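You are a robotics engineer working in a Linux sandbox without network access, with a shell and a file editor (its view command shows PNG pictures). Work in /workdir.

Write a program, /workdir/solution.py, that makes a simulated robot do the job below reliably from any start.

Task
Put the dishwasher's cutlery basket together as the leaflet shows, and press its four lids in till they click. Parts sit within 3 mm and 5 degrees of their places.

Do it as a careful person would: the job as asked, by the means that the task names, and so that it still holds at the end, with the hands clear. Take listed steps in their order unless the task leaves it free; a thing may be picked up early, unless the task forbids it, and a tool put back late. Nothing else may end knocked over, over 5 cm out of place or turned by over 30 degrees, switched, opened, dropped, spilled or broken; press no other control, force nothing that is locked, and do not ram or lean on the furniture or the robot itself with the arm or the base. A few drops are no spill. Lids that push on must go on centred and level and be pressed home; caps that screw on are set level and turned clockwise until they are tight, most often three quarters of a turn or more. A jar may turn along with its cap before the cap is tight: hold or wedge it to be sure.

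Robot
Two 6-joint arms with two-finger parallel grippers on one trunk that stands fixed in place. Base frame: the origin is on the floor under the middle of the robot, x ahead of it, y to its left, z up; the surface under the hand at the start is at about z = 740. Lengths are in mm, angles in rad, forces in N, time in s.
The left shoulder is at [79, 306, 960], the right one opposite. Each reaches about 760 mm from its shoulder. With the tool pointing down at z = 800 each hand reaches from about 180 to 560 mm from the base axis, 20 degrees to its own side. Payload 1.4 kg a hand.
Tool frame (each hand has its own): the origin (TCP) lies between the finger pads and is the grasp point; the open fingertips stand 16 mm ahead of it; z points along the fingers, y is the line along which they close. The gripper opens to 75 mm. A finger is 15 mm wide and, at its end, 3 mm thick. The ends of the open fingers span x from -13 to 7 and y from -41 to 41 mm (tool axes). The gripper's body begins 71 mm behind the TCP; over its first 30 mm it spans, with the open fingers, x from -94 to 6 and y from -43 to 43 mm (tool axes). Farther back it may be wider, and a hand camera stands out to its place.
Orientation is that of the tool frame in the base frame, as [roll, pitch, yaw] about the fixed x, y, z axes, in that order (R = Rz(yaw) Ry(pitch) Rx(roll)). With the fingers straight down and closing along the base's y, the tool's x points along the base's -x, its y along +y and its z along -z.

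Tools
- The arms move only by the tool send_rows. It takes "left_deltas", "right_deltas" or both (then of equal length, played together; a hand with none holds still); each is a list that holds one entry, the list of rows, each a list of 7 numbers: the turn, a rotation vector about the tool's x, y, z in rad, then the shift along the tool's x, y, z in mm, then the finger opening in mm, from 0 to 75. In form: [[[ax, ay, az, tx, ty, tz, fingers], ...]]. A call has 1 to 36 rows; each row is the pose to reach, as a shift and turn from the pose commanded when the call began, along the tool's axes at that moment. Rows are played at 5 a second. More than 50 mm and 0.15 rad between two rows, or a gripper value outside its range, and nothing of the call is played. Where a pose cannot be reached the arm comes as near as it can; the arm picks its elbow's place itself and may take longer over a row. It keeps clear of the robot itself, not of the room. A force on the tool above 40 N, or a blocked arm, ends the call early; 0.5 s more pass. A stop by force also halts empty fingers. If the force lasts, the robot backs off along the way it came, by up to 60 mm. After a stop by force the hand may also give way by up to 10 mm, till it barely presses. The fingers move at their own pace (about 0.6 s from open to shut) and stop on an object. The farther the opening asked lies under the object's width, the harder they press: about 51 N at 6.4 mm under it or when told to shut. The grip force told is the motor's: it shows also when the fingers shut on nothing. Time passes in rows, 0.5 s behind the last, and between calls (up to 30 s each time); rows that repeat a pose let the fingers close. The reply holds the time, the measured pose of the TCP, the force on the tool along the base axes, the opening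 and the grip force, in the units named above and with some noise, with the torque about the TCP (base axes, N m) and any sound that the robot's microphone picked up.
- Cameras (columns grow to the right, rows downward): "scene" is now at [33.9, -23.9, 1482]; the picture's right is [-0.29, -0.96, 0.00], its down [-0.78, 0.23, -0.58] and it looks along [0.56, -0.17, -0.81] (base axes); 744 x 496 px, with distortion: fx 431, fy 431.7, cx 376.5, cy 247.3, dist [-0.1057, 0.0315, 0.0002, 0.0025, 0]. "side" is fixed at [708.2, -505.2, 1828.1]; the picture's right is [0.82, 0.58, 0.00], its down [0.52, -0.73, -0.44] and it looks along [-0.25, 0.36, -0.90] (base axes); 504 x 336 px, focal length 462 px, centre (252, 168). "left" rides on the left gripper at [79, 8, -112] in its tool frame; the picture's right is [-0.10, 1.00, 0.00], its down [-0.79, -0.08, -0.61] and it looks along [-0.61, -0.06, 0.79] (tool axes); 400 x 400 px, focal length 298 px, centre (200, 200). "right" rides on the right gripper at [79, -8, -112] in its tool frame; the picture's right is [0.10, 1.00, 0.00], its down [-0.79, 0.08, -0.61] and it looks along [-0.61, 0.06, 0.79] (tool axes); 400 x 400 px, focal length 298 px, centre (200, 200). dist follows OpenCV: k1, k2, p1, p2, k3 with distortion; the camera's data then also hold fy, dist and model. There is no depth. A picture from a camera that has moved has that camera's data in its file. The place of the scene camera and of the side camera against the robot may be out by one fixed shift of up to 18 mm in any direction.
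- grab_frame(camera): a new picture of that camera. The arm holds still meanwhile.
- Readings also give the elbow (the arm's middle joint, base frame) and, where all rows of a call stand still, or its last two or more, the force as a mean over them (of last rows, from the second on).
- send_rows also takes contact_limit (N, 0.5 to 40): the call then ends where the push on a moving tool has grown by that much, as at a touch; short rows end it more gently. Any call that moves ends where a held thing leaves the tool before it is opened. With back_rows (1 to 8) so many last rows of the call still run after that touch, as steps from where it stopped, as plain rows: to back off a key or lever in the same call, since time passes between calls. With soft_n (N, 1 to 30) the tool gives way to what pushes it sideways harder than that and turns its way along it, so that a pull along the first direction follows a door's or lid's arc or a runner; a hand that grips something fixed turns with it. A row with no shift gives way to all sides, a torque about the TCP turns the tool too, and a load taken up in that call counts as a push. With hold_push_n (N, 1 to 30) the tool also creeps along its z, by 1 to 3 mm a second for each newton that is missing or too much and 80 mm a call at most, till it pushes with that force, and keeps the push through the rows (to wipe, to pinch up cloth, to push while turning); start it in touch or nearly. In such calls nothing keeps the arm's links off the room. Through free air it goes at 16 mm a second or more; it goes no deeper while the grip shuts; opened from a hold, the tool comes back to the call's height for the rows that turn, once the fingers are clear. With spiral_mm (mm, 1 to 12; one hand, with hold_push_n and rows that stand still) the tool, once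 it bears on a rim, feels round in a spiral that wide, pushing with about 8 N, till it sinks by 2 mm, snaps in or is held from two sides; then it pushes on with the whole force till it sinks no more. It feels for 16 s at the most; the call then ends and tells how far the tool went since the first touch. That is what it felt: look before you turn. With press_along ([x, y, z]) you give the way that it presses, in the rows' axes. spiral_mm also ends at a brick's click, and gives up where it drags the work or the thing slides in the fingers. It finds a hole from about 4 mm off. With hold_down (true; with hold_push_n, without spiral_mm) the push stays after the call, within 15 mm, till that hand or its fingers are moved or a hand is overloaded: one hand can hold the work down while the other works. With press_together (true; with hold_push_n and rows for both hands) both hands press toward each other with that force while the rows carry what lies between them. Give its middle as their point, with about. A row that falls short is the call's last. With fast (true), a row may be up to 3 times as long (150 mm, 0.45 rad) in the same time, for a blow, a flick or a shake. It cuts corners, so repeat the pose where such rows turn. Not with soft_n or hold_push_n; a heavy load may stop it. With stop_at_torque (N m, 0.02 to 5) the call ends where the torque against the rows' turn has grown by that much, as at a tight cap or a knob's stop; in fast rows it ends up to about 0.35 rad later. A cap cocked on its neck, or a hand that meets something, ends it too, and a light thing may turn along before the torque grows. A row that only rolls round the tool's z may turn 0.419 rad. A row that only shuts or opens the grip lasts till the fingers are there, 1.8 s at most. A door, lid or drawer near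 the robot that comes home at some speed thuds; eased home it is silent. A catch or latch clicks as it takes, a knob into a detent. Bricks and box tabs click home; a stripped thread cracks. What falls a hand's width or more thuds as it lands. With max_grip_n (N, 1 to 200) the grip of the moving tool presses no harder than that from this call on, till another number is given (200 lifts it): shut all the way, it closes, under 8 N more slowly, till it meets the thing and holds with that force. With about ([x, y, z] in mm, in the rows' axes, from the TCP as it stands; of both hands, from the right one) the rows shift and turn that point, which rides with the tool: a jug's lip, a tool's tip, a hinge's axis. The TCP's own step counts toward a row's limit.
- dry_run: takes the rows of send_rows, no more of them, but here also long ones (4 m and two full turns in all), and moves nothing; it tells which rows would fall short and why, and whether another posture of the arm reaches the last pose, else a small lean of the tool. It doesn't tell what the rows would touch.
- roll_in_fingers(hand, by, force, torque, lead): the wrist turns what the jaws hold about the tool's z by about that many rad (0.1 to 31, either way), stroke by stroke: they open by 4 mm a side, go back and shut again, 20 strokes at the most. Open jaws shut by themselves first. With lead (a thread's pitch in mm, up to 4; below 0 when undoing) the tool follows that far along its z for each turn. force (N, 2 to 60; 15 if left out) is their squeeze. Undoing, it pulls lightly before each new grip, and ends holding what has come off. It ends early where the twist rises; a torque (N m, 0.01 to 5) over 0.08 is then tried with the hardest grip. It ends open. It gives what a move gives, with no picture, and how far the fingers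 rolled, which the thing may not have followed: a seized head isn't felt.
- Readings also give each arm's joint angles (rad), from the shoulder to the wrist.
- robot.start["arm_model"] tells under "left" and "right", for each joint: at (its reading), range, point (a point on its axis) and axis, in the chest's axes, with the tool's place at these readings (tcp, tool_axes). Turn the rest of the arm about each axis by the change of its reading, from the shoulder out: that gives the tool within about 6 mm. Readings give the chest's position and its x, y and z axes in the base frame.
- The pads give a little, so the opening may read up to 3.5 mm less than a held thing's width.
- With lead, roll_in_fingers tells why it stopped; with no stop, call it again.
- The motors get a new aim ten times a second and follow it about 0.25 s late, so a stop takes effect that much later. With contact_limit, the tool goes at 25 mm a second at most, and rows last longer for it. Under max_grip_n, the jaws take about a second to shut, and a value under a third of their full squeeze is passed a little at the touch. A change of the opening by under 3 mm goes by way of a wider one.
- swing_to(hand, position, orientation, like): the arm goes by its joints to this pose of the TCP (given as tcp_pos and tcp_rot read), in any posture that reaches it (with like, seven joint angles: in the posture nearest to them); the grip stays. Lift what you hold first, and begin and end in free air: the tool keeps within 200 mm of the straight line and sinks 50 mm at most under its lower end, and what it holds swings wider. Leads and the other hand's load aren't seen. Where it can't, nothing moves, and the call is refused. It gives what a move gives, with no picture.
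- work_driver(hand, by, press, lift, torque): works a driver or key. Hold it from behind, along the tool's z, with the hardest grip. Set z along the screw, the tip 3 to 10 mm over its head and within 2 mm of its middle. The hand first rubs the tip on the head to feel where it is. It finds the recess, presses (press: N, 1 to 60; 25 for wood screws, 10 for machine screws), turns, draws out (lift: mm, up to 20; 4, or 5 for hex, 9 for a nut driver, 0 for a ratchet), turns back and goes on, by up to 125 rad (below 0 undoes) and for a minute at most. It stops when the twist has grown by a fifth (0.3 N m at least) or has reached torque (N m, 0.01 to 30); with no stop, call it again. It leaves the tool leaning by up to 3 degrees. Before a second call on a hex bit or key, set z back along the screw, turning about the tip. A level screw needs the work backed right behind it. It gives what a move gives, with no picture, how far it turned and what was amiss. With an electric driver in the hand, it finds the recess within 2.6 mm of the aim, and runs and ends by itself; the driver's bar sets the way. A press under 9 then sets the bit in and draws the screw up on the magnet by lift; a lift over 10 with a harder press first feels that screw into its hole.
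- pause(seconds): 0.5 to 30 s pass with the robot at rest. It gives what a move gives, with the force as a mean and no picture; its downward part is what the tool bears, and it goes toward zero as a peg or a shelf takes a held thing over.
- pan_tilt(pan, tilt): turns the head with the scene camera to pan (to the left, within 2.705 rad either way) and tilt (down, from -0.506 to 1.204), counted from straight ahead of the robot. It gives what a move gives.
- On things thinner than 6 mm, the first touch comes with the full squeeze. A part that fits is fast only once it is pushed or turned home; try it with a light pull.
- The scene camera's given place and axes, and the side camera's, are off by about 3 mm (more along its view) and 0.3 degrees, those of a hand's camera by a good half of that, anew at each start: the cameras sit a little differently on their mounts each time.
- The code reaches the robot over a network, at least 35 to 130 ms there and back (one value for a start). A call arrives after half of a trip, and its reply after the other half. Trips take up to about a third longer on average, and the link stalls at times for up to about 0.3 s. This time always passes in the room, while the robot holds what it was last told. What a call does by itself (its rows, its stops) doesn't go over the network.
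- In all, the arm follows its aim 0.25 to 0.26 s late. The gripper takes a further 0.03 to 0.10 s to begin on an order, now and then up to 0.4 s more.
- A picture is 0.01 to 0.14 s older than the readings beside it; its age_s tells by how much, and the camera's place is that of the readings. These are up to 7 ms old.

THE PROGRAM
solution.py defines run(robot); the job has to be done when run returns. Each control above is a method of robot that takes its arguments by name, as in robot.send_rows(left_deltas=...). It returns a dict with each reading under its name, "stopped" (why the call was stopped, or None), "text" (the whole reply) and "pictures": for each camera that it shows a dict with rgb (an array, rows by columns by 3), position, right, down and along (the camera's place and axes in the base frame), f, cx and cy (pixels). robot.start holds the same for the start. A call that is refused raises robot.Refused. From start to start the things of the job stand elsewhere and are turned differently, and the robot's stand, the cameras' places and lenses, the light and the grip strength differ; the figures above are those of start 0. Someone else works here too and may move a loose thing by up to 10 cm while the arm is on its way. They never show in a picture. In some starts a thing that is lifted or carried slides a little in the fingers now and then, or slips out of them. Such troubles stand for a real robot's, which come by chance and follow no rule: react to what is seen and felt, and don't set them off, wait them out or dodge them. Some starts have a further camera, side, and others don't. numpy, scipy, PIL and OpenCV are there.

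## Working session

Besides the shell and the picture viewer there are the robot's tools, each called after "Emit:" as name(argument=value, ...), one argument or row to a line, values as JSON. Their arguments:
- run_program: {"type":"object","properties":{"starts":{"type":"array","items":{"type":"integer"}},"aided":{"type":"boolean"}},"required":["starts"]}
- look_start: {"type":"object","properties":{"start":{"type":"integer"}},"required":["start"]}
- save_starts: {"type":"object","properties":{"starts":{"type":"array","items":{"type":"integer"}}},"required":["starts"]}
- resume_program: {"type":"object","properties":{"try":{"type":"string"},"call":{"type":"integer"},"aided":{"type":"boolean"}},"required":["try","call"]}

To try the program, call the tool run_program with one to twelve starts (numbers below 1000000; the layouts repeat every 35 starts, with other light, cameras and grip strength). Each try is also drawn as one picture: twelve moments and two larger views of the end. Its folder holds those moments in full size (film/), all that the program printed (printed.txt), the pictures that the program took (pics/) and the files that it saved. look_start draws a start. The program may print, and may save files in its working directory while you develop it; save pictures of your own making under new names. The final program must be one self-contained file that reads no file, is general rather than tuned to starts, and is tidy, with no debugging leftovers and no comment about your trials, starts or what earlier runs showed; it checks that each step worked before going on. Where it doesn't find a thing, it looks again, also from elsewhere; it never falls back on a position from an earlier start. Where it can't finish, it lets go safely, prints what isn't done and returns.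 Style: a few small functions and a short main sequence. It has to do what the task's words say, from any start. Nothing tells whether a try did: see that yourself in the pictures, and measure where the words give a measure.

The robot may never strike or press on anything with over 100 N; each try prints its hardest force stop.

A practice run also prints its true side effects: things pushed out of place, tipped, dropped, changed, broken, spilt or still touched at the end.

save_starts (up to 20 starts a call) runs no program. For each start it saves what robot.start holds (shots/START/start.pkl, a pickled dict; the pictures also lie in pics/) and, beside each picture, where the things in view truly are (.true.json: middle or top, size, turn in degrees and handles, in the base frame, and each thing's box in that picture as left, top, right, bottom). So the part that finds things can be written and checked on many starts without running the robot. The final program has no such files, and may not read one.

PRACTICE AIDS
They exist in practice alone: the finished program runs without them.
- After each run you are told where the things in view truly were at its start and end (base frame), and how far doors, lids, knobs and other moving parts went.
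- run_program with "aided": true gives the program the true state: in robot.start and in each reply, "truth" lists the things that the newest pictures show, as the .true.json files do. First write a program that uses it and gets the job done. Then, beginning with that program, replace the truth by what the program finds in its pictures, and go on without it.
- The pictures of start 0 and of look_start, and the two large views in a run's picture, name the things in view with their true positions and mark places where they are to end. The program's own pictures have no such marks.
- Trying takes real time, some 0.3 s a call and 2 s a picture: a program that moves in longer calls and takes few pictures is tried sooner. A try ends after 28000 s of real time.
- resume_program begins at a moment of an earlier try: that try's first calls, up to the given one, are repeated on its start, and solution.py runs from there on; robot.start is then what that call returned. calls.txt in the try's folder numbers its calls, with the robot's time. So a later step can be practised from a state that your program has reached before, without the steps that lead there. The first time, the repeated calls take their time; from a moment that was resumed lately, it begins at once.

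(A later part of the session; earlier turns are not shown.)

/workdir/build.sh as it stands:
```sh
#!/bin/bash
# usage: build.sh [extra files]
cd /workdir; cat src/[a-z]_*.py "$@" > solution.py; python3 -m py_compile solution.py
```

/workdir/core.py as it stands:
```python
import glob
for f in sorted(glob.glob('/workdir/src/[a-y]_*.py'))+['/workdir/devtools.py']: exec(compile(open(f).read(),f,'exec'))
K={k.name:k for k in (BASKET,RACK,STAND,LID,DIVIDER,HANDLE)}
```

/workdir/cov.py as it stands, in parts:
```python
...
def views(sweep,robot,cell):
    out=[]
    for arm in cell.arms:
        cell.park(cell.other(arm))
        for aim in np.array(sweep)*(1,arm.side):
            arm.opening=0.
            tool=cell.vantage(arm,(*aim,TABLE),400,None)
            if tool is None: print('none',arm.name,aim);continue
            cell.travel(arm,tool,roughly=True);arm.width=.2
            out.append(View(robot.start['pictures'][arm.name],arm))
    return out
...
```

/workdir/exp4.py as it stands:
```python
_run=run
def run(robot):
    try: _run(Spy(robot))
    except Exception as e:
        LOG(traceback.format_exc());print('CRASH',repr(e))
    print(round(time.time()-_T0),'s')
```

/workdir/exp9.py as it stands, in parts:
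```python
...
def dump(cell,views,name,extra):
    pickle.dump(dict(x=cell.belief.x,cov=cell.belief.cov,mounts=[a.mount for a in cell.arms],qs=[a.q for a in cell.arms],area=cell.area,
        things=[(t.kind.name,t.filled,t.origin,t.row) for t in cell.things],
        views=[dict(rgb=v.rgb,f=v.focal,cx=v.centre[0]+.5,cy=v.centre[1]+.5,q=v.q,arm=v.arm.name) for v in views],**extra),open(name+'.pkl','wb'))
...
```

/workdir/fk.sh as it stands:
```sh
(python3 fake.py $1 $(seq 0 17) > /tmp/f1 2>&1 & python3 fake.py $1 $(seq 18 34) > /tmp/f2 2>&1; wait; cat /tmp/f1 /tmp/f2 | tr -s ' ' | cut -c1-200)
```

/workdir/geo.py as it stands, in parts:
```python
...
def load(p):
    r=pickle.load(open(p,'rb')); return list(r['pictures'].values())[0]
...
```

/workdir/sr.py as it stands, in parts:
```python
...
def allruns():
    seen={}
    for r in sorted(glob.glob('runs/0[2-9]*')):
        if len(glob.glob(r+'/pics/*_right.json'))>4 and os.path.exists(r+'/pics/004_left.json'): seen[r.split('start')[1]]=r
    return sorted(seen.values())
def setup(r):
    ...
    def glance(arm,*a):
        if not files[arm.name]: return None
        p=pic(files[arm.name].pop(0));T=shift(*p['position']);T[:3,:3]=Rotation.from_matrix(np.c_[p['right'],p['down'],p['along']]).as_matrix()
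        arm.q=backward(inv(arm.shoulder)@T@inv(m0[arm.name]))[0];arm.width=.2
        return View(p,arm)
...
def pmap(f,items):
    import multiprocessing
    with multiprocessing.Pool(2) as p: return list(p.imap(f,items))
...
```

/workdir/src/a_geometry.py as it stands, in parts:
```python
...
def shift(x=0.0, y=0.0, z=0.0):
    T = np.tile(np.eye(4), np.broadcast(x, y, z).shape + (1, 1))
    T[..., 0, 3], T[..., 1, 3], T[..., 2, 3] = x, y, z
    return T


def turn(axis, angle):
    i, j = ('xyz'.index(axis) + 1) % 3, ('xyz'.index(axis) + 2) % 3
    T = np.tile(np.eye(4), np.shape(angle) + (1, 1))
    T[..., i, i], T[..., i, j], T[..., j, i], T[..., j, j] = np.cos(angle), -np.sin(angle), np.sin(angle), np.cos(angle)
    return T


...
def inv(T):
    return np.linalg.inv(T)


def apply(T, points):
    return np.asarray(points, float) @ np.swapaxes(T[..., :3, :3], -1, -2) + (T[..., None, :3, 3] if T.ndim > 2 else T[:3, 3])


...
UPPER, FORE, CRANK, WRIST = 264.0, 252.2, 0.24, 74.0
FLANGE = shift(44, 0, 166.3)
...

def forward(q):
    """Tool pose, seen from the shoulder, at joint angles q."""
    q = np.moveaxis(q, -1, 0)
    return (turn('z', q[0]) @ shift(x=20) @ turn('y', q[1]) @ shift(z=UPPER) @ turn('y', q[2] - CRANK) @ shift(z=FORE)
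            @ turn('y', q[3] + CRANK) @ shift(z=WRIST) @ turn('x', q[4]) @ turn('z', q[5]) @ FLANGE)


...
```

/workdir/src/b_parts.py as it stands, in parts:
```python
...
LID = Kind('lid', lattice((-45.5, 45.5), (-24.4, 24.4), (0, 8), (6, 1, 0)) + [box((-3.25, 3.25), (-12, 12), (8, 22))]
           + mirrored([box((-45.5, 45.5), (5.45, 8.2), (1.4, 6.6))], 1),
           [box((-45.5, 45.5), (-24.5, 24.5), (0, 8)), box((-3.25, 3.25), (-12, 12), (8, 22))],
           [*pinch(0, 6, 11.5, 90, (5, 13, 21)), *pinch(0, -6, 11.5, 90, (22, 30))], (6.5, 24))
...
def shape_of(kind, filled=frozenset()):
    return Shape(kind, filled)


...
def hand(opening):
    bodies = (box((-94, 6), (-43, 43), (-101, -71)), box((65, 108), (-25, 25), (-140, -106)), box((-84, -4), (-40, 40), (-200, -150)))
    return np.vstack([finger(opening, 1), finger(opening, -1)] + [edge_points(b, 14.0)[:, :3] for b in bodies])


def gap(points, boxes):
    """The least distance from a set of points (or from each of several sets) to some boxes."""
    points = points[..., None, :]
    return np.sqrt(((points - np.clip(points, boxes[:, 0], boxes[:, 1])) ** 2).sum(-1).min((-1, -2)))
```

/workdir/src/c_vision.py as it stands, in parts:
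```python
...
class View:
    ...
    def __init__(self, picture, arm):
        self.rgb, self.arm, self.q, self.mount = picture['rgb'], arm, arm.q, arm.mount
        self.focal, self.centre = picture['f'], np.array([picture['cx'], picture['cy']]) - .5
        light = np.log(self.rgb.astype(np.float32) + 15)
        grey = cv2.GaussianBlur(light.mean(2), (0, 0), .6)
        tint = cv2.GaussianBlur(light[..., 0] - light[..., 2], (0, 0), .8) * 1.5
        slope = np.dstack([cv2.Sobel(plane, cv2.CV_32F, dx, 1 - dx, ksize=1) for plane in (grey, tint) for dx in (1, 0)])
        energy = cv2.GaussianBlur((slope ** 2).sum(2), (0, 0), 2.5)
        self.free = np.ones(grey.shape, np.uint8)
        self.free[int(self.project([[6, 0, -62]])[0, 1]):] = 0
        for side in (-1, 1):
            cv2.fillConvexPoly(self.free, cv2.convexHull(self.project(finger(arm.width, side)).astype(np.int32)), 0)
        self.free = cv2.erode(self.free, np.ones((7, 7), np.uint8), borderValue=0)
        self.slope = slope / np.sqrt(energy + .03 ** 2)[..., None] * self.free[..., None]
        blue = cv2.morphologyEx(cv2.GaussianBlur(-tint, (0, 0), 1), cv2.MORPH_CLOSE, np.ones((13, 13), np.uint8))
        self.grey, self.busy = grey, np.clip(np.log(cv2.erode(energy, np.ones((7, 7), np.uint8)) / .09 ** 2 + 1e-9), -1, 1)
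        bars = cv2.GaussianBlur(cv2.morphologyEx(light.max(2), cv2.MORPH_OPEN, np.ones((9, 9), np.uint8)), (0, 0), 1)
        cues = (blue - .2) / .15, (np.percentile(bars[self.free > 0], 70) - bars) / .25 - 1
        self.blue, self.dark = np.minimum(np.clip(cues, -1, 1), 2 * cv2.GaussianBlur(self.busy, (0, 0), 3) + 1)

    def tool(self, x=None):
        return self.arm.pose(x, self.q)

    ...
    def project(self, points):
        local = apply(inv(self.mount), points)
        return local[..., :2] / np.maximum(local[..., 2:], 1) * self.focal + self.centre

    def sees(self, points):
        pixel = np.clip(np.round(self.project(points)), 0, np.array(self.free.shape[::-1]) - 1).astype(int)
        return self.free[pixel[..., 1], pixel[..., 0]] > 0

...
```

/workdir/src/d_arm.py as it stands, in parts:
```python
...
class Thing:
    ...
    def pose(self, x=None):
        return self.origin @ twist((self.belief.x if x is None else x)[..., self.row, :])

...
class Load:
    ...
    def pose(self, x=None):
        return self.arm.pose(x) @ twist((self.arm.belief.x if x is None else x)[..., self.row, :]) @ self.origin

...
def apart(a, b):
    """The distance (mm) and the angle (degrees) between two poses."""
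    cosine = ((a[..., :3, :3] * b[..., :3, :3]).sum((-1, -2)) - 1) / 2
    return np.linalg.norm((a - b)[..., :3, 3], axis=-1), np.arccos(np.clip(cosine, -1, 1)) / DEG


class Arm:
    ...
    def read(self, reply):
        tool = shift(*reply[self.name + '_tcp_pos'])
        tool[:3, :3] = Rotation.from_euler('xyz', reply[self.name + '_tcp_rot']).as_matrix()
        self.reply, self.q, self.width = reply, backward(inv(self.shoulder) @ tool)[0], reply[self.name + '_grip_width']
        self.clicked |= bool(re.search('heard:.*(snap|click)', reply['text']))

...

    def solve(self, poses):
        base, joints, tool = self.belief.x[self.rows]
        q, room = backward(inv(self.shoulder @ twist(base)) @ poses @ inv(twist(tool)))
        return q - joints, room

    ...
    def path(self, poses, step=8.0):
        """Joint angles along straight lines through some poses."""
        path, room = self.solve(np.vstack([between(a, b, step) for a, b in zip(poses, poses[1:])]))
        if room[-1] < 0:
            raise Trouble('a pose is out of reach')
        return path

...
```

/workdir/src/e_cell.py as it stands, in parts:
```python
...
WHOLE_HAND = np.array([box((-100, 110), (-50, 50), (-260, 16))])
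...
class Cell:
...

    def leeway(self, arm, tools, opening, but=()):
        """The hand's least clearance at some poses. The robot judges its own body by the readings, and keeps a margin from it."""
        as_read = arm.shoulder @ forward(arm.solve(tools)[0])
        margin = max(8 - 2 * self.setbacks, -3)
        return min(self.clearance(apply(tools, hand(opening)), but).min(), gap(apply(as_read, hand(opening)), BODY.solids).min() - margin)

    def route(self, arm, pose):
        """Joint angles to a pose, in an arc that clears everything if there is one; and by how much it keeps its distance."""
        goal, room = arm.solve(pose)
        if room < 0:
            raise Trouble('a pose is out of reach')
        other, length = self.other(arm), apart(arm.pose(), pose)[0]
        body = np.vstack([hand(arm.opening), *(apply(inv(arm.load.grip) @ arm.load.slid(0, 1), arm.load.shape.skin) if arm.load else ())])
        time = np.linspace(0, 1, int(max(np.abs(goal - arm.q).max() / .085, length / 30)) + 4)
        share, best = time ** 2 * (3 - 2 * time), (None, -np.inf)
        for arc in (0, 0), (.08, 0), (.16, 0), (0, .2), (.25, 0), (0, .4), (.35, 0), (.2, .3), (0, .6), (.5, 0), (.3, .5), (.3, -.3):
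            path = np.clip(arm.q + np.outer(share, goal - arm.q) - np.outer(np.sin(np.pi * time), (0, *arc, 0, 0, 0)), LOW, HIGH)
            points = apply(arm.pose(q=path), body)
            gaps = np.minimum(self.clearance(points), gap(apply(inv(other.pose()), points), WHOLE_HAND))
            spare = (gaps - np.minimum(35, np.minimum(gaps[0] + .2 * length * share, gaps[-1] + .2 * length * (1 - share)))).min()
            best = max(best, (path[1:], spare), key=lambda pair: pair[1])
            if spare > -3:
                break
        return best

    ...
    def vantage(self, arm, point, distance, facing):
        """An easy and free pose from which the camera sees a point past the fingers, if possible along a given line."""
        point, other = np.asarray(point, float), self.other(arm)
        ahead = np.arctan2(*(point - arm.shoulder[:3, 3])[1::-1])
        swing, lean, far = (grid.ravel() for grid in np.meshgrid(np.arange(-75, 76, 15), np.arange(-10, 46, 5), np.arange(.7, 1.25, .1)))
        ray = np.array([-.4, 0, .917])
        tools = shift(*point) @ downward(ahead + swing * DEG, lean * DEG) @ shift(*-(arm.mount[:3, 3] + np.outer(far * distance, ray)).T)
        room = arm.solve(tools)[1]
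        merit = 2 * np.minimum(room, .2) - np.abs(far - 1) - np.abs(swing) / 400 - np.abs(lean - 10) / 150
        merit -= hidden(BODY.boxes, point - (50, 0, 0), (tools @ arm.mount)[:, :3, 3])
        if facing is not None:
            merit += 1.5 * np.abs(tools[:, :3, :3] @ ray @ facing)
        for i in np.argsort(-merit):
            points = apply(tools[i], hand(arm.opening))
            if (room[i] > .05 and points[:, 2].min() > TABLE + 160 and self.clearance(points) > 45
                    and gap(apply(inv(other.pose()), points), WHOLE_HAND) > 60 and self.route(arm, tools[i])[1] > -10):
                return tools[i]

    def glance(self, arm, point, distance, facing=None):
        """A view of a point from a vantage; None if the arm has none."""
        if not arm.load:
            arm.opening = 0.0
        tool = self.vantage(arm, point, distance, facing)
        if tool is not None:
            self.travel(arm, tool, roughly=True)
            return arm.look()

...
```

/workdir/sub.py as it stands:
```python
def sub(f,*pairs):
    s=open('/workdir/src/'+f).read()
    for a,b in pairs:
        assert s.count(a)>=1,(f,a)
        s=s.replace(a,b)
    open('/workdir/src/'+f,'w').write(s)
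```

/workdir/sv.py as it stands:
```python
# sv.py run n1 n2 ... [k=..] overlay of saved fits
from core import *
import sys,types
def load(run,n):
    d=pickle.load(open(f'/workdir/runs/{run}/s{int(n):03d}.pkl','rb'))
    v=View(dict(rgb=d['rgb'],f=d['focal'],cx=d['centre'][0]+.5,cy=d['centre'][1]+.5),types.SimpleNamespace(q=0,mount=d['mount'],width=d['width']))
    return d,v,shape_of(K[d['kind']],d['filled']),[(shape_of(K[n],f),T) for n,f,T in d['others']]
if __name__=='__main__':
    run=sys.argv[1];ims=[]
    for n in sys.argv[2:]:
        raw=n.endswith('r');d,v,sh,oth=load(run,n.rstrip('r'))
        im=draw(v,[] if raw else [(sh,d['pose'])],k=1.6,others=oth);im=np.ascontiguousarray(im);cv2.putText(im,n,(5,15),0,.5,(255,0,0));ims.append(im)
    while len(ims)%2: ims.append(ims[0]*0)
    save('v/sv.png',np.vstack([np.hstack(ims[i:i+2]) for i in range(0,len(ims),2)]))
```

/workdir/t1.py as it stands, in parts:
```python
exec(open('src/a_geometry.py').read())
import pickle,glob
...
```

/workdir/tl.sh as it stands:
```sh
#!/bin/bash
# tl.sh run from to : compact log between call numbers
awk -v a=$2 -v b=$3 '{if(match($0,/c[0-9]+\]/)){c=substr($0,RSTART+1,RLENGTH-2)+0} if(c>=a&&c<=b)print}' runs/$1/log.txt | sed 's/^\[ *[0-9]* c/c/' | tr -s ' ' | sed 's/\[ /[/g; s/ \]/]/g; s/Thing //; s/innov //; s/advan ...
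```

View /workdir/v/a.png

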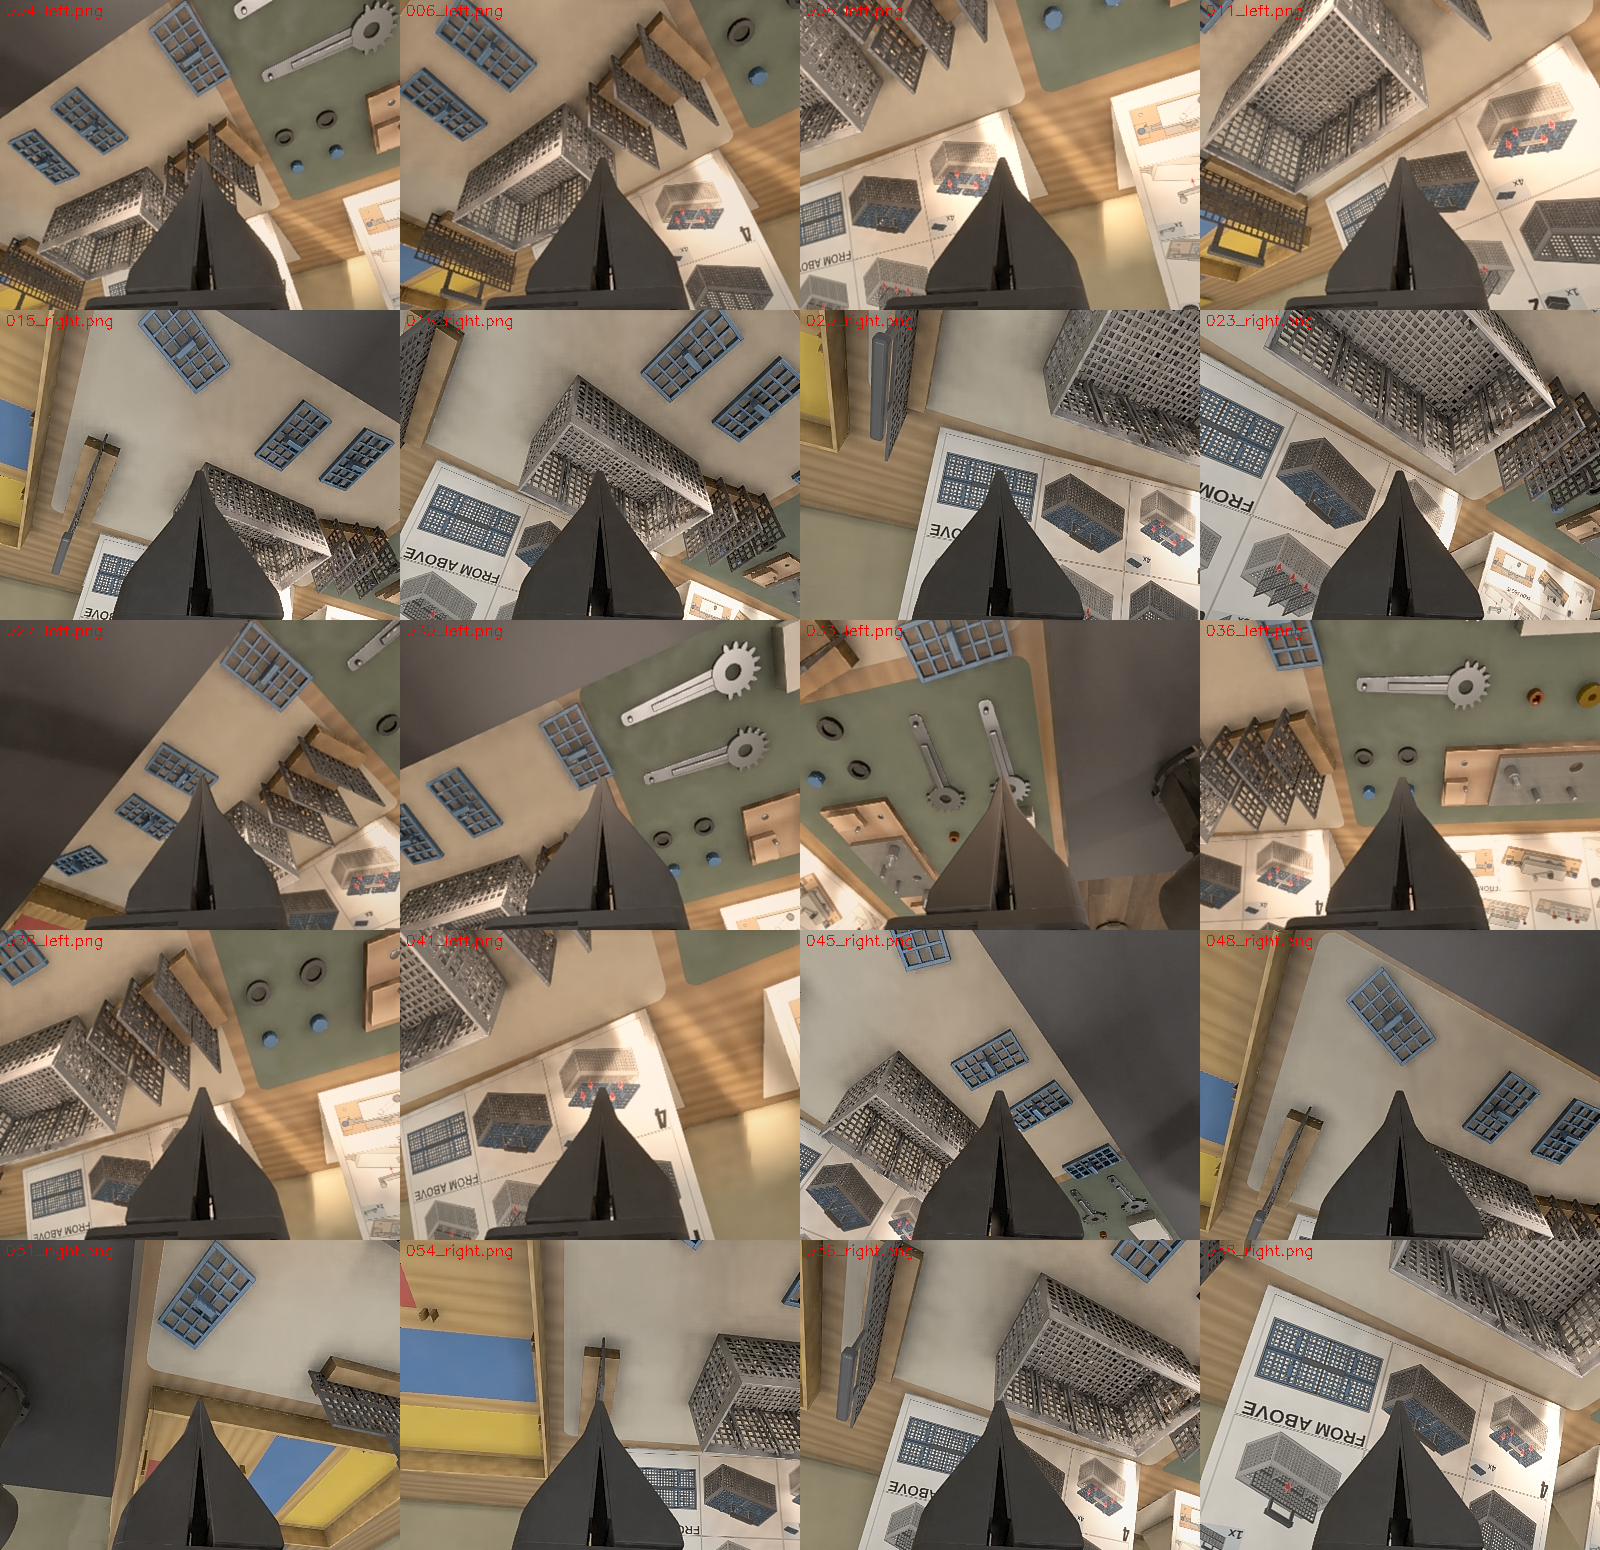

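```bash
cd /workdir && ./tl.sh 042_start1063 66 90 200 | grep -v "see#" | tail -12; cat > t47.py <<'E'
from sr import *
def stats(r):
    cell,T=setup(r);out=[]
    for arm in cell.arms:
        for k in range(4):
            v=cell.glance(arm)
            if v is None: continue
            light=np.log(v.rgb.astype(np.float32)+15);tint=cv2.GaussianBlur(light[...,0]-light[...,2],(0,0),.8)*1.5
            raw=cv2.GaussianBlur(-tint,(0,0),1);blue=cv2.morphologyEx(raw,cv2.MORPH_CLOSE,np.ones((13,13),np.uint8))
            for i,L in enumerate(T[LID]):
                P=apply(inv(v.tool())@L,shape_of(LID).skin)
                if v.sees(P).mean()<.9 or np.linalg.norm(P.mean(0)-v.mount[:3,3])>480: continue
                c=v.project(P).mean(0).astype(int);s=40
                win=np.s_[max(c[1]-s,0):c[1]+s,max(c[0]-s,0):c[0]+s]
                sm=cv2.blur(blue,(15,15))[win];j=np.unravel_index(sm.argmax(),sm.shape)
                op=cv2.morphologyEx(cv2.blur(raw,(9,9)),cv2.MORPH_OPEN,np.ones((75,75),np.uint8))[win][j]
                out.append((r[5:],arm.name[0],k,i,sm.max(),np.median(raw[v.free>0]),op))
    return out
rows=sum(pmap(stats,allruns()),[]);pickle.dump(rows,open('/tmp/blue.pkl','wb'))
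a=np.array([r[4:] for r in rows]);print(len(a))
for name,x in (('abs',a[:,0]),('median',a[:,1]),('local',a[:,2]),('abs-med',a[:,0]-a[:,1]),('abs-local',a[:,0]-a[:,2])): print(name,np.percentile(x,[0,.5,2,10,50,90,100]))
for r in sorted(rows,key=lambda r:r[4])[:12]: print(r[:4],np.round(r[4:],2))
E
python3 t47.py
```

```text
c66] p 0.3 short 0.3 err [0.05 0.08 0.12 -1.08 -0.77 0.25] z 8.3
c67] p 0.4 short 2.6 err [0.1 0.08 0.15 -1.09 -0.22 2.49] z 4.0
c67] ===== done divider 2
c70] plan left divider 1 [423.6 254. 817.7] [180. 10. -174.5] room 0.91
c70] travel left [423.6 254. 917.7] [180. 10. -174.5] spare 0.0
c78] grasp rack miss [-0.01 0.01 -0.09 0.26 0.36 0.47] after [0.09 -0.05 -0.2 -0.25 0.41 0.47] width 2.3
c79] travel left [434.1 96.3 1004.1] [-179.9 16.2 91.] spare 25.1
c81] travel right [283.5 77.8 976.6] [180. 45. 179.5] spare 4.6
c82] !! None ['right hand out of reach, approached as far as the arm can: row 19 (row 19: the arm would meet the other arm; short by 13.0 mm and 0.0 rad)', 'the right forearm leant on something, up to
c83] travel right [260. -400. 1000.] [180. 0. 180.] spare 5.9
c84] gauge [0.01 4.66 0. -0.24 -0. 2.23] width 2.3
660
abs [0.23 0.42 0.47 0.61 0.78 0.95 1.11]
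median [-0.67 -0.63 -0.53 -0.4  -0.24 -0.13  0.1 ]
local [-0.94 -0.72 -0.51 -0.41 -0.26 -0.16  0.01]
abs-med [0.67 0.71 0.79 0.9  1.03 1.17 1.46]
abs-local [0.63 0.72 0.87 0.93 1.05 1.17 1.91]
('045_start11', 'l', 0, 0) [ 0.23 -0.46 -0.48]
('037_start1035', 'r', 0, 3) [ 0.37 -0.57 -0.49]
('045_start11', 'l', 1, 1) [ 0.39 -0.62 -0.69]
('029_start1018', 'r', 1, 3) [ 0.42 -0.44 -0.45]
('045_start11', 'l', 0, 1) [ 0.42 -0.46 -0.69]
('043_start1059', 'r', 0, 3) [ 0.43 -0.53 -0.51]
('037_start1035', 'r', 1, 2) [ 0.44 -0.44 -0.49]
('036_start1015', 'l', 1, 0) [ 0.44 -0.46 -0.48]
('029_start1016', 'l', 0, 1) [ 0.45 -0.22 -0.47]
('044_start68', 'l', 0, 0) [ 0.45 -0.25 -0.18]
('029_start1016', 'r', 0, 0) [ 0.46 -0.46 -0.48]
('036_start14', 'r', 1, 2) [ 0.46 -0.45 -0.46]
```

```bash
cd /workdir && python3 - <<'E'
from sub import sub
sub('c_vision.py',("cues = (blue - .2) / .15,","cues = (blue + np.median(tint[self.free > 0]) - .42) / .15,"))
E
(python3 sr.py > /tmp/sr.out 2>&1 &) ; grep -h "leant" runs/0*/log.txt | sed 's/.*\(the [a-z]* [a-z]* leant[^]]*\).*/\1/' | sort | uniq -c; grep -l "meet the other" runs/0[2-4]*/log.txt | tr '\n' ' '
cat > t48.py <<'E'
from core import *
import glob
def frames(q):
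    q = np.moveaxis(q, -1, 0)
    return list(itertools.accumulate((turn('z', q[0]) @ shift(x=20) @ turn('y', q[1]) @ shift(z=UPPER), turn('y', q[2] - CRANK) @ shift(z=FORE), turn('y', q[3] + CRANK) @ shift(z=WRIST), turn('x', q[4]) @ turn('z', q[5]) @ FLANGE), np.matmul))
S={'left':shift(60,300,960),'right':shift(60,-300,960)}
def sk(n,q):
    f=[S[n]@T for T in frames(q)];p=[T[:3,3] for T in f]
    return np.vstack([np.linspace(p[0],p[1],9),p[2]]),f[3]
def dist(n,q,qo):
    o='left' if n=='right' else 'right';a,Ta=sk(n,q);b,Tb=sk(o,qo)
    return np.array([cdist(a,b).min(),gap(apply(inv(Tb),a),WHOLE_HAND),gap(apply(inv(Ta),b),WHOLE_HAND),gap(apply(inv(Tb)@Ta,hand(0.)),WHOLE_HAND),cdist(a,apply(Tb,hand(0.))).min(),cdist(b,apply(Ta,hand(0.))).min()])
rows=[]
for p in sorted(glob.glob('runs/0[34]*/joints.pkl')):
    f=open(p,'rb');last={}
    while True:
        try: n,q0,aim0,path,way,aim,q,push,load=pickle.load(f)
        except EOFError: break
        o='left' if n=='right' else 'right'
        if o in last and abs(forward(last[o])[1,3]+S[o][1,3])<330 and len(path)>5:
            short=np.abs(q-path[-1]).max()>.05
            d=dist(n,q,last[o]) if short else np.min([dist(n,x,last[o]) for x in path[::2]],0)
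            rows.append((p[5:-11],n,short,d.round()))
        last[n]=q
print(len(rows))
for r in rows:
    if r[2]: print(r)
D=np.array([r[3] for r in rows if not r[2]]);print(np.percentile(D,[0,.3,1,3,10,50],axis=0))
E
python3 t48.py
```

```text
      2 the left forearm leant on something, up to 6 N'
      1 the right forearm leant on something, up to 5 N'
runs/028_start36/log.txt runs/042_start1063/log.txt runs/043_start1051/log.txt runs/044_start1074/log.txt runs/045_start1/log.txt runs/045_start13/log.txt 999
('042_start1063', 'right', np.True_, array([149., 159.,  60.,  53., 170.,  82.]))
('044_start1074', 'right', np.True_, array([152.,  77.,  62.,  14., 111.,  83.]))
('044_start1074', 'right', np.True_, array([197., 126.,  19.,  16., 181.,  92.]))
('044_start1074', 'right', np.True_, array([177., 111.,   0.,   0., 173.,  42.]))
('044_start1074', 'right', np.True_, array([193., 124.,   3.,  18., 182.,  87.]))
('044_start1074', 'right', np.True_, array([151.,  82.,   3.,   0., 143.,  34.]))
('044_start1074', 'right', np.True_, array([184., 118.,   0.,   0., 180.,  40.]))
('044_start1074', 'right', np.True_, array([187., 118.,   5.,  17., 177.,  81.]))
('044_start1074', 'right', np.True_, array([149.,  80.,   0.,   0., 141.,  37.]))
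('044_start1074', 'left', np.True_, array([151.,   1.,  84.,   0.,  36., 147.]))
[[132.    70.     0.     0.    79.    58.  ]
 [147.82  77.93  50.86   0.   107.96  85.89]
 [158.64  94.64  64.     0.   142.88  95.88]
 [192.2  135.64  72.     9.64 153.   107.  ]
 [213.8  150.    86.    40.   167.   116.  ]
 [242.   183.   108.    74.   193.   139.  ]]
```

```bash
cd /workdir && for r in 028_start36 043_start1051 045_start1 045_start13; do grep -B2 -A2 "meet the other" runs/$r/log.txt | grep -v "see#" | sed 's/^\[ *[0-9]* //' | tr -s ' ' | cut -c1-190; echo; done; cat >> t48.py <<'E'
for r in rows:
    if not r[2] and (r[3][3]<8 or r[3][2]<55 or r[3][1]<80): print(r)
E
python3 t48.py | tail -n +18 | sed 's/np.False_, array//' | head -40
```

```text
c44] travel left [ 326.1 -111.9 981.1] [-180. 45. -178.7] spare 6.6
c45] !! None ['left hand out of reach, approached as far as the arm can: row 19 (row 19: the arm would meet the other arm; short by 23.0 mm and 0.035 rad)']
c46] travel left [ 260. 400. 1000.] [180. 0. 180.] spare 2.4

c43] travel left [ 329.5 -110.4 978.8] [-180. 45. -178.4] spare 8.2
c44] !! None ['left hand out of reach, approached as far as the arm can: row 19 (row 19: the arm would meet the other arm; short by 4.0 mm and 0.0 rad)']
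c45] travel left [ 260. 400. 1000.] [180. 0. 180.] spare -2.6

c86] travel left [ 329. -110.8 980.7] [-180. 45. -178.6] spare 6.9
c87] !! None ['left hand out of reach, approached as far as the arm can: row 19 (row 19: the arm would meet the other arm; short by 17.0 mm and 0.017 rad)']
c88] travel left [ 260. 400. 1000.] [180. 0. 180.] spare -2.4

c94] TROUBLE the basket inj
c95] travel right [283.5 75.2 999.6] [180. 45. 179.2] spare 7.8
c96] !! None ['right hand out of reach, approached as far as the arm can: row 20 (row 20: the arm would meet the other arm; short by 6.0 mm and 0.0 rad)']
c97] travel right [ 260. -400. 1000.] [180. 0. 180.] spare -0.1

('038_start1028', 'right', ([165., 147.,  44.,  42., 168.,  93.]))
('038_start1028', 'right', ([166., 148.,  51.,  36., 167.,  91.]))
('040_start0', 'left', ([286., 128., 126.,   0., 182., 179.]))
('040_start0', 'left', ([260.,  85., 121.,   0., 145., 155.]))
('040_start0', 'right', ([266., 128.,  87.,   0., 161., 147.]))
('040_start0', 'right', ([303., 161., 114.,   1., 198., 175.]))
('040_start2', 'left', ([278.,  92., 137.,   0., 152., 173.]))
('040_start2', 'right', ([284., 145.,  97.,   0., 180., 156.]))
('041_start0', 'right', ([255., 114., 139.,   0., 133., 171.]))
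('041_start0', 'right', ([230.,  72., 128.,   0., 105., 161.]))
('041_start0', 'left', ([233., 133.,  72.,   0., 166., 108.]))
('041_start0', 'left', ([263., 176.,  74.,   0., 201., 141.]))
('041_start0', 'left', ([290., 125., 122.,   0., 183., 166.]))
('041_start0', 'left', ([267.,  85., 121.,   0., 150., 160.]))
('041_start0', 'right', ([273., 129.,  87.,   0., 167., 152.]))
('041_start0', 'right', ([311., 165., 118.,   1., 207., 180.]))
('041_start3', 'right', ([302., 138., 141.,   3., 193., 187.]))
('041_start3', 'right', ([269.,  95., 133.,   0., 156., 170.]))
('041_start3', 'left', ([278., 141., 101.,   0., 179., 163.]))
('041_start3', 'left', ([313., 180., 128.,   7., 218., 194.]))
('041_start5', 'left', ([289., 113., 133.,   1., 171., 183.]))
('041_start5', 'left', ([267.,  79., 134.,   0., 138., 164.]))
('041_start5', 'right', ([274., 142.,  85.,   0., 172., 143.]))
('041_start7', 'right', ([269.,  85., 140.,   0., 150., 172.]))
('041_start7', 'left', ([275., 148.,  89.,   0., 178., 154.]))
('041_start7', 'left', ([313., 189., 123.,   0., 220., 184.]))
('041_start7', 'left', ([296., 131., 122.,   0., 189., 185.]))
('041_start7', 'left', ([272.,  91., 116.,   0., 155., 162.]))
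('041_start7', 'right', ([278., 125.,  95.,   0., 169., 159.]))
('041_start7', 'right', ([315., 168., 124.,   3., 209., 186.]))
('042_start1063', 'right', ([154., 146.,  53.,  37., 164.,  83.]))
('042_start1063', 'right', ([162., 145.,  51.,  33., 166.,  88.]))
('042_start1063', 'right', ([162., 145.,  47.,  34., 165.,  88.]))
('044_start1074', 'right', ([156.,  70.,   0.,   1.,  79.,  58.]))
('044_start1074', 'right', ([198.,  76., 132.,  27., 107., 173.]))
('044_start1074', 'right', ([197.,  78., 132.,  31., 108., 171.]))
```

```bash
cd /workdir && cat > t49.py <<'E'
exec(open('t48.py').read().split('rows=[]')[0])
import re
rows=[]
for p in sorted(glob.glob('runs/0[234]*/joints.pkl')):
    f=open(p,'rb');last={};loads={}
    while True:
        try: n,q0,aim0,path,way,aim,q,push,load=pickle.load(f)
        except EOFError: break
        o='left' if n=='right' else 'right'
        if o in last and loads[o] and not load and len(path)>5 and abs(forward(path[-1])[1,3]+S[n][1,3])<350:
            rows.append((p[5:-11],n,round(np.abs(q-path[-1]).max(),3),np.array_equal(aim,q),dist(n,path[-1],last[o]).round(),np.min([dist(n,x,last[o]) for x in path[::2]],0).round()))
        last[n]=q;loads[n]=load
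print(len(rows))
for r in rows:
    if r[3] or r[5][0]<180: print(*r)
print(np.percentile([r[5] for r in rows],[0,1,3,5,10,20,50],axis=0))
E
python3 t49.py
```

```text
859
025_start20 right 0.008 False [237. 177. 104.  68. 185. 131.] [150.  71.  49.   0. 101.  63.]
028_start36 left 0.072 True [133. 181.  64.  76. 193.  80.] [133. 150.  64.  38. 167.  80.]
028_start36 left 0.017 False [168. 186.  96.  77. 197. 113.] [168. 154.  93.  32. 165. 113.]
037_start1028 right 0.005 False [160. 178.  89.  74. 189. 105.] [160. 150.  83.  38. 166. 105.]
038_start1028 right 0.007 False [160. 179.  89.  74. 190. 105.] [160. 151.  85.  38. 167. 105.]
038_start1028 right 0.007 False [165. 179.  90.  74. 189. 109.] [165. 147.  44.  42. 168.  93.]
042_start1062 left 0.006 False [150. 165.  82.  55. 175.  95.] [150. 138.  82.  32. 148.  95.]
042_start1063 right 0.113 True [141. 179.  68.  74. 190.  86.] [141. 147.  55.  38. 163.  82.]
042_start1063 right 0.003 False [163. 180.  87.  76. 191. 106.] [162. 145.  51.  33. 166.  88.]
043_start1051 left 0.048 True [132. 180.  64.  75. 192.  80.] [132. 150.  64.  38. 167.  80.]
043_start1051 left 0.011 False [165. 182.  93.  74. 195. 109.] [165. 157.  90.  37. 170. 109.]
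045_start1 left 0.042 True [138. 182.  70.  77. 195.  86.] [138. 154.  70.  47. 169.  86.]
045_start1 left 0.009 False [168. 183.  97.  75. 195. 112.] [168. 161.  96.  41. 172. 112.]
045_start1 left 0.008 False [171. 186.  99.  77. 197. 116.] [171. 159.  95.  35. 170. 115.]
045_start13 right 0.041 True [151. 175.  81.  71. 186.  97.] [151. 148.  81.  36. 164.  97.]
045_start13 right 0.01 False [160. 178.  89.  74. 189. 105.] [160. 150.  83.  38. 167. 104.]
045_start13 right 0.004 False [169. 176.  95.  71. 186. 113.] [169. 135.  55.  32. 153.  98.]
[[132.    71.    38.     0.   101.    63.  ]
 [160.   105.44  61.06   0.   146.16  94.16]
 [197.   137.74  71.74  29.74 155.74 108.  ]
 [207.   143.9   81.9   35.   161.   112.  ]
 [217.   158.    87.    44.   171.   118.8 ]
 [230.   170.6   95.    57.   181.   127.  ]
 [244.   185.   110.    75.   195.   140.  ]]
```

```bash
cd /workdir && sed -i 's/np.vstack(\[np.linspace(p\[0\],p\[1\],9),p\[2\]\])/np.linspace(p[0],p[1],9)/' t48.py && python3 t49.py | cut -c1-50; cat /tmp/sr.out | grep -c . ; grep "!!!\|MISS" /tmp/sr.out
```

```text
859
028_start36 left 0.072 True [153. 201.  64.  76. 2
037_start1028 right 0.005 False [169. 193.  89.  7
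038_start1028 right 0.007 False [169. 192.  89.  7
038_start1028 right 0.007 False [168. 184.  90.  7
042_start1062 left 0.006 False [161. 196.  82.  55
042_start1063 right 0.113 True [151. 187.  68.  74
042_start1063 right 0.003 False [164. 185.  87.  7
043_start1051 left 0.048 True [154. 201.  64.  75.
043_start1051 left 0.011 False [179. 212.  93.  74
045_start1 left 0.042 True [160. 206.  70.  77. 22
045_start13 right 0.041 True [167. 189.  81.  71. 
045_start13 right 0.01 False [170. 192.  89.  74. 
045_start13 right 0.004 False [172. 182.  95.  71.
[[151.   107.    42.     0.   156.    80.  ]
 [169.   158.    80.16   0.   185.58  96.16]
 [229.22 172.   109.    29.74 190.74 120.  ]
 [235.   177.   117.    35.   194.   127.9 ]
 [245.8  184.   132.    44.   200.8  142.8 ]
 [259.   192.   148.    57.   208.   159.6 ]
 [278.   216.   162.    75.   231.   175.  ]]
0
```

```bash
cd /workdir && python3 - <<'E'
from sub import sub
sub('a_geometry.py',('''def forward(q):
    """Tool pose, seen from the shoulder, at joint angles q."""
    q = np.moveaxis(q, -1, 0)
    return (turn('z', q[0]) @ shift(x=20) @ turn('y', q[1]) @ shift(z=UPPER) @ turn('y', q[2] - CRANK) @ shift(z=FORE)
            @ turn('y', q[3] + CRANK) @ shift(z=WRIST) @ turn('x', q[4]) @ turn('z', q[5]) @ FLANGE)
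''','''def elbow(q):
    """The elbow's pose, with z along the forearm, seen from the shoulder at joint angles q."""
    return turn('z', q[..., 0]) @ shift(x=20) @ turn('y', q[..., 1]) @ shift(z=UPPER) @ turn('y', q[..., 2] - CRANK)


def forward(q):
    """The tool's pose, seen from the shoulder at joint angles q."""
    return elbow(q) @ shift(z=FORE) @ turn('y', q[..., 3] + CRANK) @ shift(z=WRIST) @ turn('x', q[..., 4]) @ turn('z', q[..., 5]) @ FLANGE
'''))
sub('d_arm.py',('''    def solve(self, poses):''','''    def forearm(self, q):
        return apply(self.shoulder @ elbow(q), np.linspace((0, 0, 0), (0, 0, FORE), 9))

    def solve(self, poses):'''))
sub('e_cell.py',('''    def leeway(self''','''    def elbow_room(self, arm, q, points):
        """How far an arm, at some joint angles and with its hand at some points, keeps from the other one."""
        other = self.other(arm)
        forearms = np.linalg.norm(arm.forearm(q)[..., None, :] - other.forearm(other.q), axis=-1).min((-1, -2))
        return np.minimum(gap(apply(inv(other.pose()), points), WHOLE_HAND), forearms - 140)

    def leeway(self'''),
("        other, length = self.other(arm), apart(arm.pose(), pose)[0]\n","        length = apart(arm.pose(), pose)[0]\n"),
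("gap(apply(inv(other.pose()), points), WHOLE_HAND))\n            spare","self.elbow_room(arm, path, points))\n            spare"),
("        point, other = np.asarray(point, float), self.other(arm)\n        ahead","        ahead"),
("        room = arm.solve(tools)[1]\n        merit = 2","        q, room = arm.solve(tools)\n        merit = 2"),
("and gap(apply(inv(other.pose()), points), WHOLE_HAND) > 60","and self.elbow_room(arm, q[i], points) > 60"),
("tool = self.vantage(arm, point, distance, facing)","tool = self.vantage(arm, np.array(point), distance, facing)"))
E
sed -i 's/cell.vantage(arm,(\*aim,TABLE)/cell.vantage(arm,np.array((*aim,TABLE))/' cov.py; sleep 420; cat /tmp/sr.out | grep -c . ; grep "!!!\|MISS" /tmp/sr.out
```

```text
0
```

```bash
cd /workdir; pgrep -af "sr.py" | head; grep -c . /tmp/sr.out; grep "!!!\|MISS\|Error" /tmp/sr.out; grep -n "elbow_room\|def forearm\|def elbow" src/*.py
```

```text
0
src/a_geometry.py:69:def elbow(q):
src/d_arm.py:127:    def forearm(self, q):
src/e_cell.py:32:    def elbow_room(self, arm, q, points):
src/e_cell.py:56:            gaps = np.minimum(self.clearance(points), self.elbow_room(arm, path, points))
src/e_cell.py:99:                    and self.elbow_room(arm, q[i], points) > 60 and self.route(arm, tools[i])[1] > -10):
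```

```bash
cd /workdir && while pgrep -f "python3.13 sr.py" >/dev/null; do sleep 5; done; grep -c . /tmp/sr.out; grep "!!!\|MISS\|Error" /tmp/sr.out
```

```text
89
1036 30s l:24/0(s18 q0.61) l:23/0(s7 q0.47) l:22/1(s7 q0.4) l:20/1(s7 q0.38) b:23/1(s23 q0.23) r:27/1(s19 q0.49)!!! s:20/1(s19 q0.79)
1038 29s l:25/2(s15 q0.62) l:21/2(s19 q0.69) b:22/1(s54 q0.33) r:17/2(s25 q0.68) s:28/2(s16 q1.05)!!!
1048 29s b:6/1(s44 q0.28) r:4/0(s21 q0.76) s:6/1(s23 q1.1) MISSING lid
1069 29s b:48/0(s42 q0.25)!!! r:1/1(s32 q0.39) s:3/0(s18 q1.0)
1071 21s l:25/0(s18 q0.6)!!! l:24/0(s7 q0.42) l:23/1(s7 q0.39) l:21/1(s7 q0.36) b:24/1(s26 q0.28) r:27/1(s22 q0.57)!!! s:21/1(s23 q0.93)
1073 23s l:21/1(s7 q0.55) l:24/2(s14 q0.58) b:22/1(s46 q0.28) r:18/2(s28 q0.75) s:27/1(s15 q0.98)!!!
```

```bash
cd /workdir && timeout 560 bash fk.sh 101; ./build.sh devtools.py exp4.py
```

```text
24 ok 14s ['r 612.8,-19.7,17.8>475,-25,60 n2 e0.08', 'r 481.9,-24.5,61.2>460,-25,90 n0 e0.22'] aside 9 rooms 0.11 spare -10.2
```

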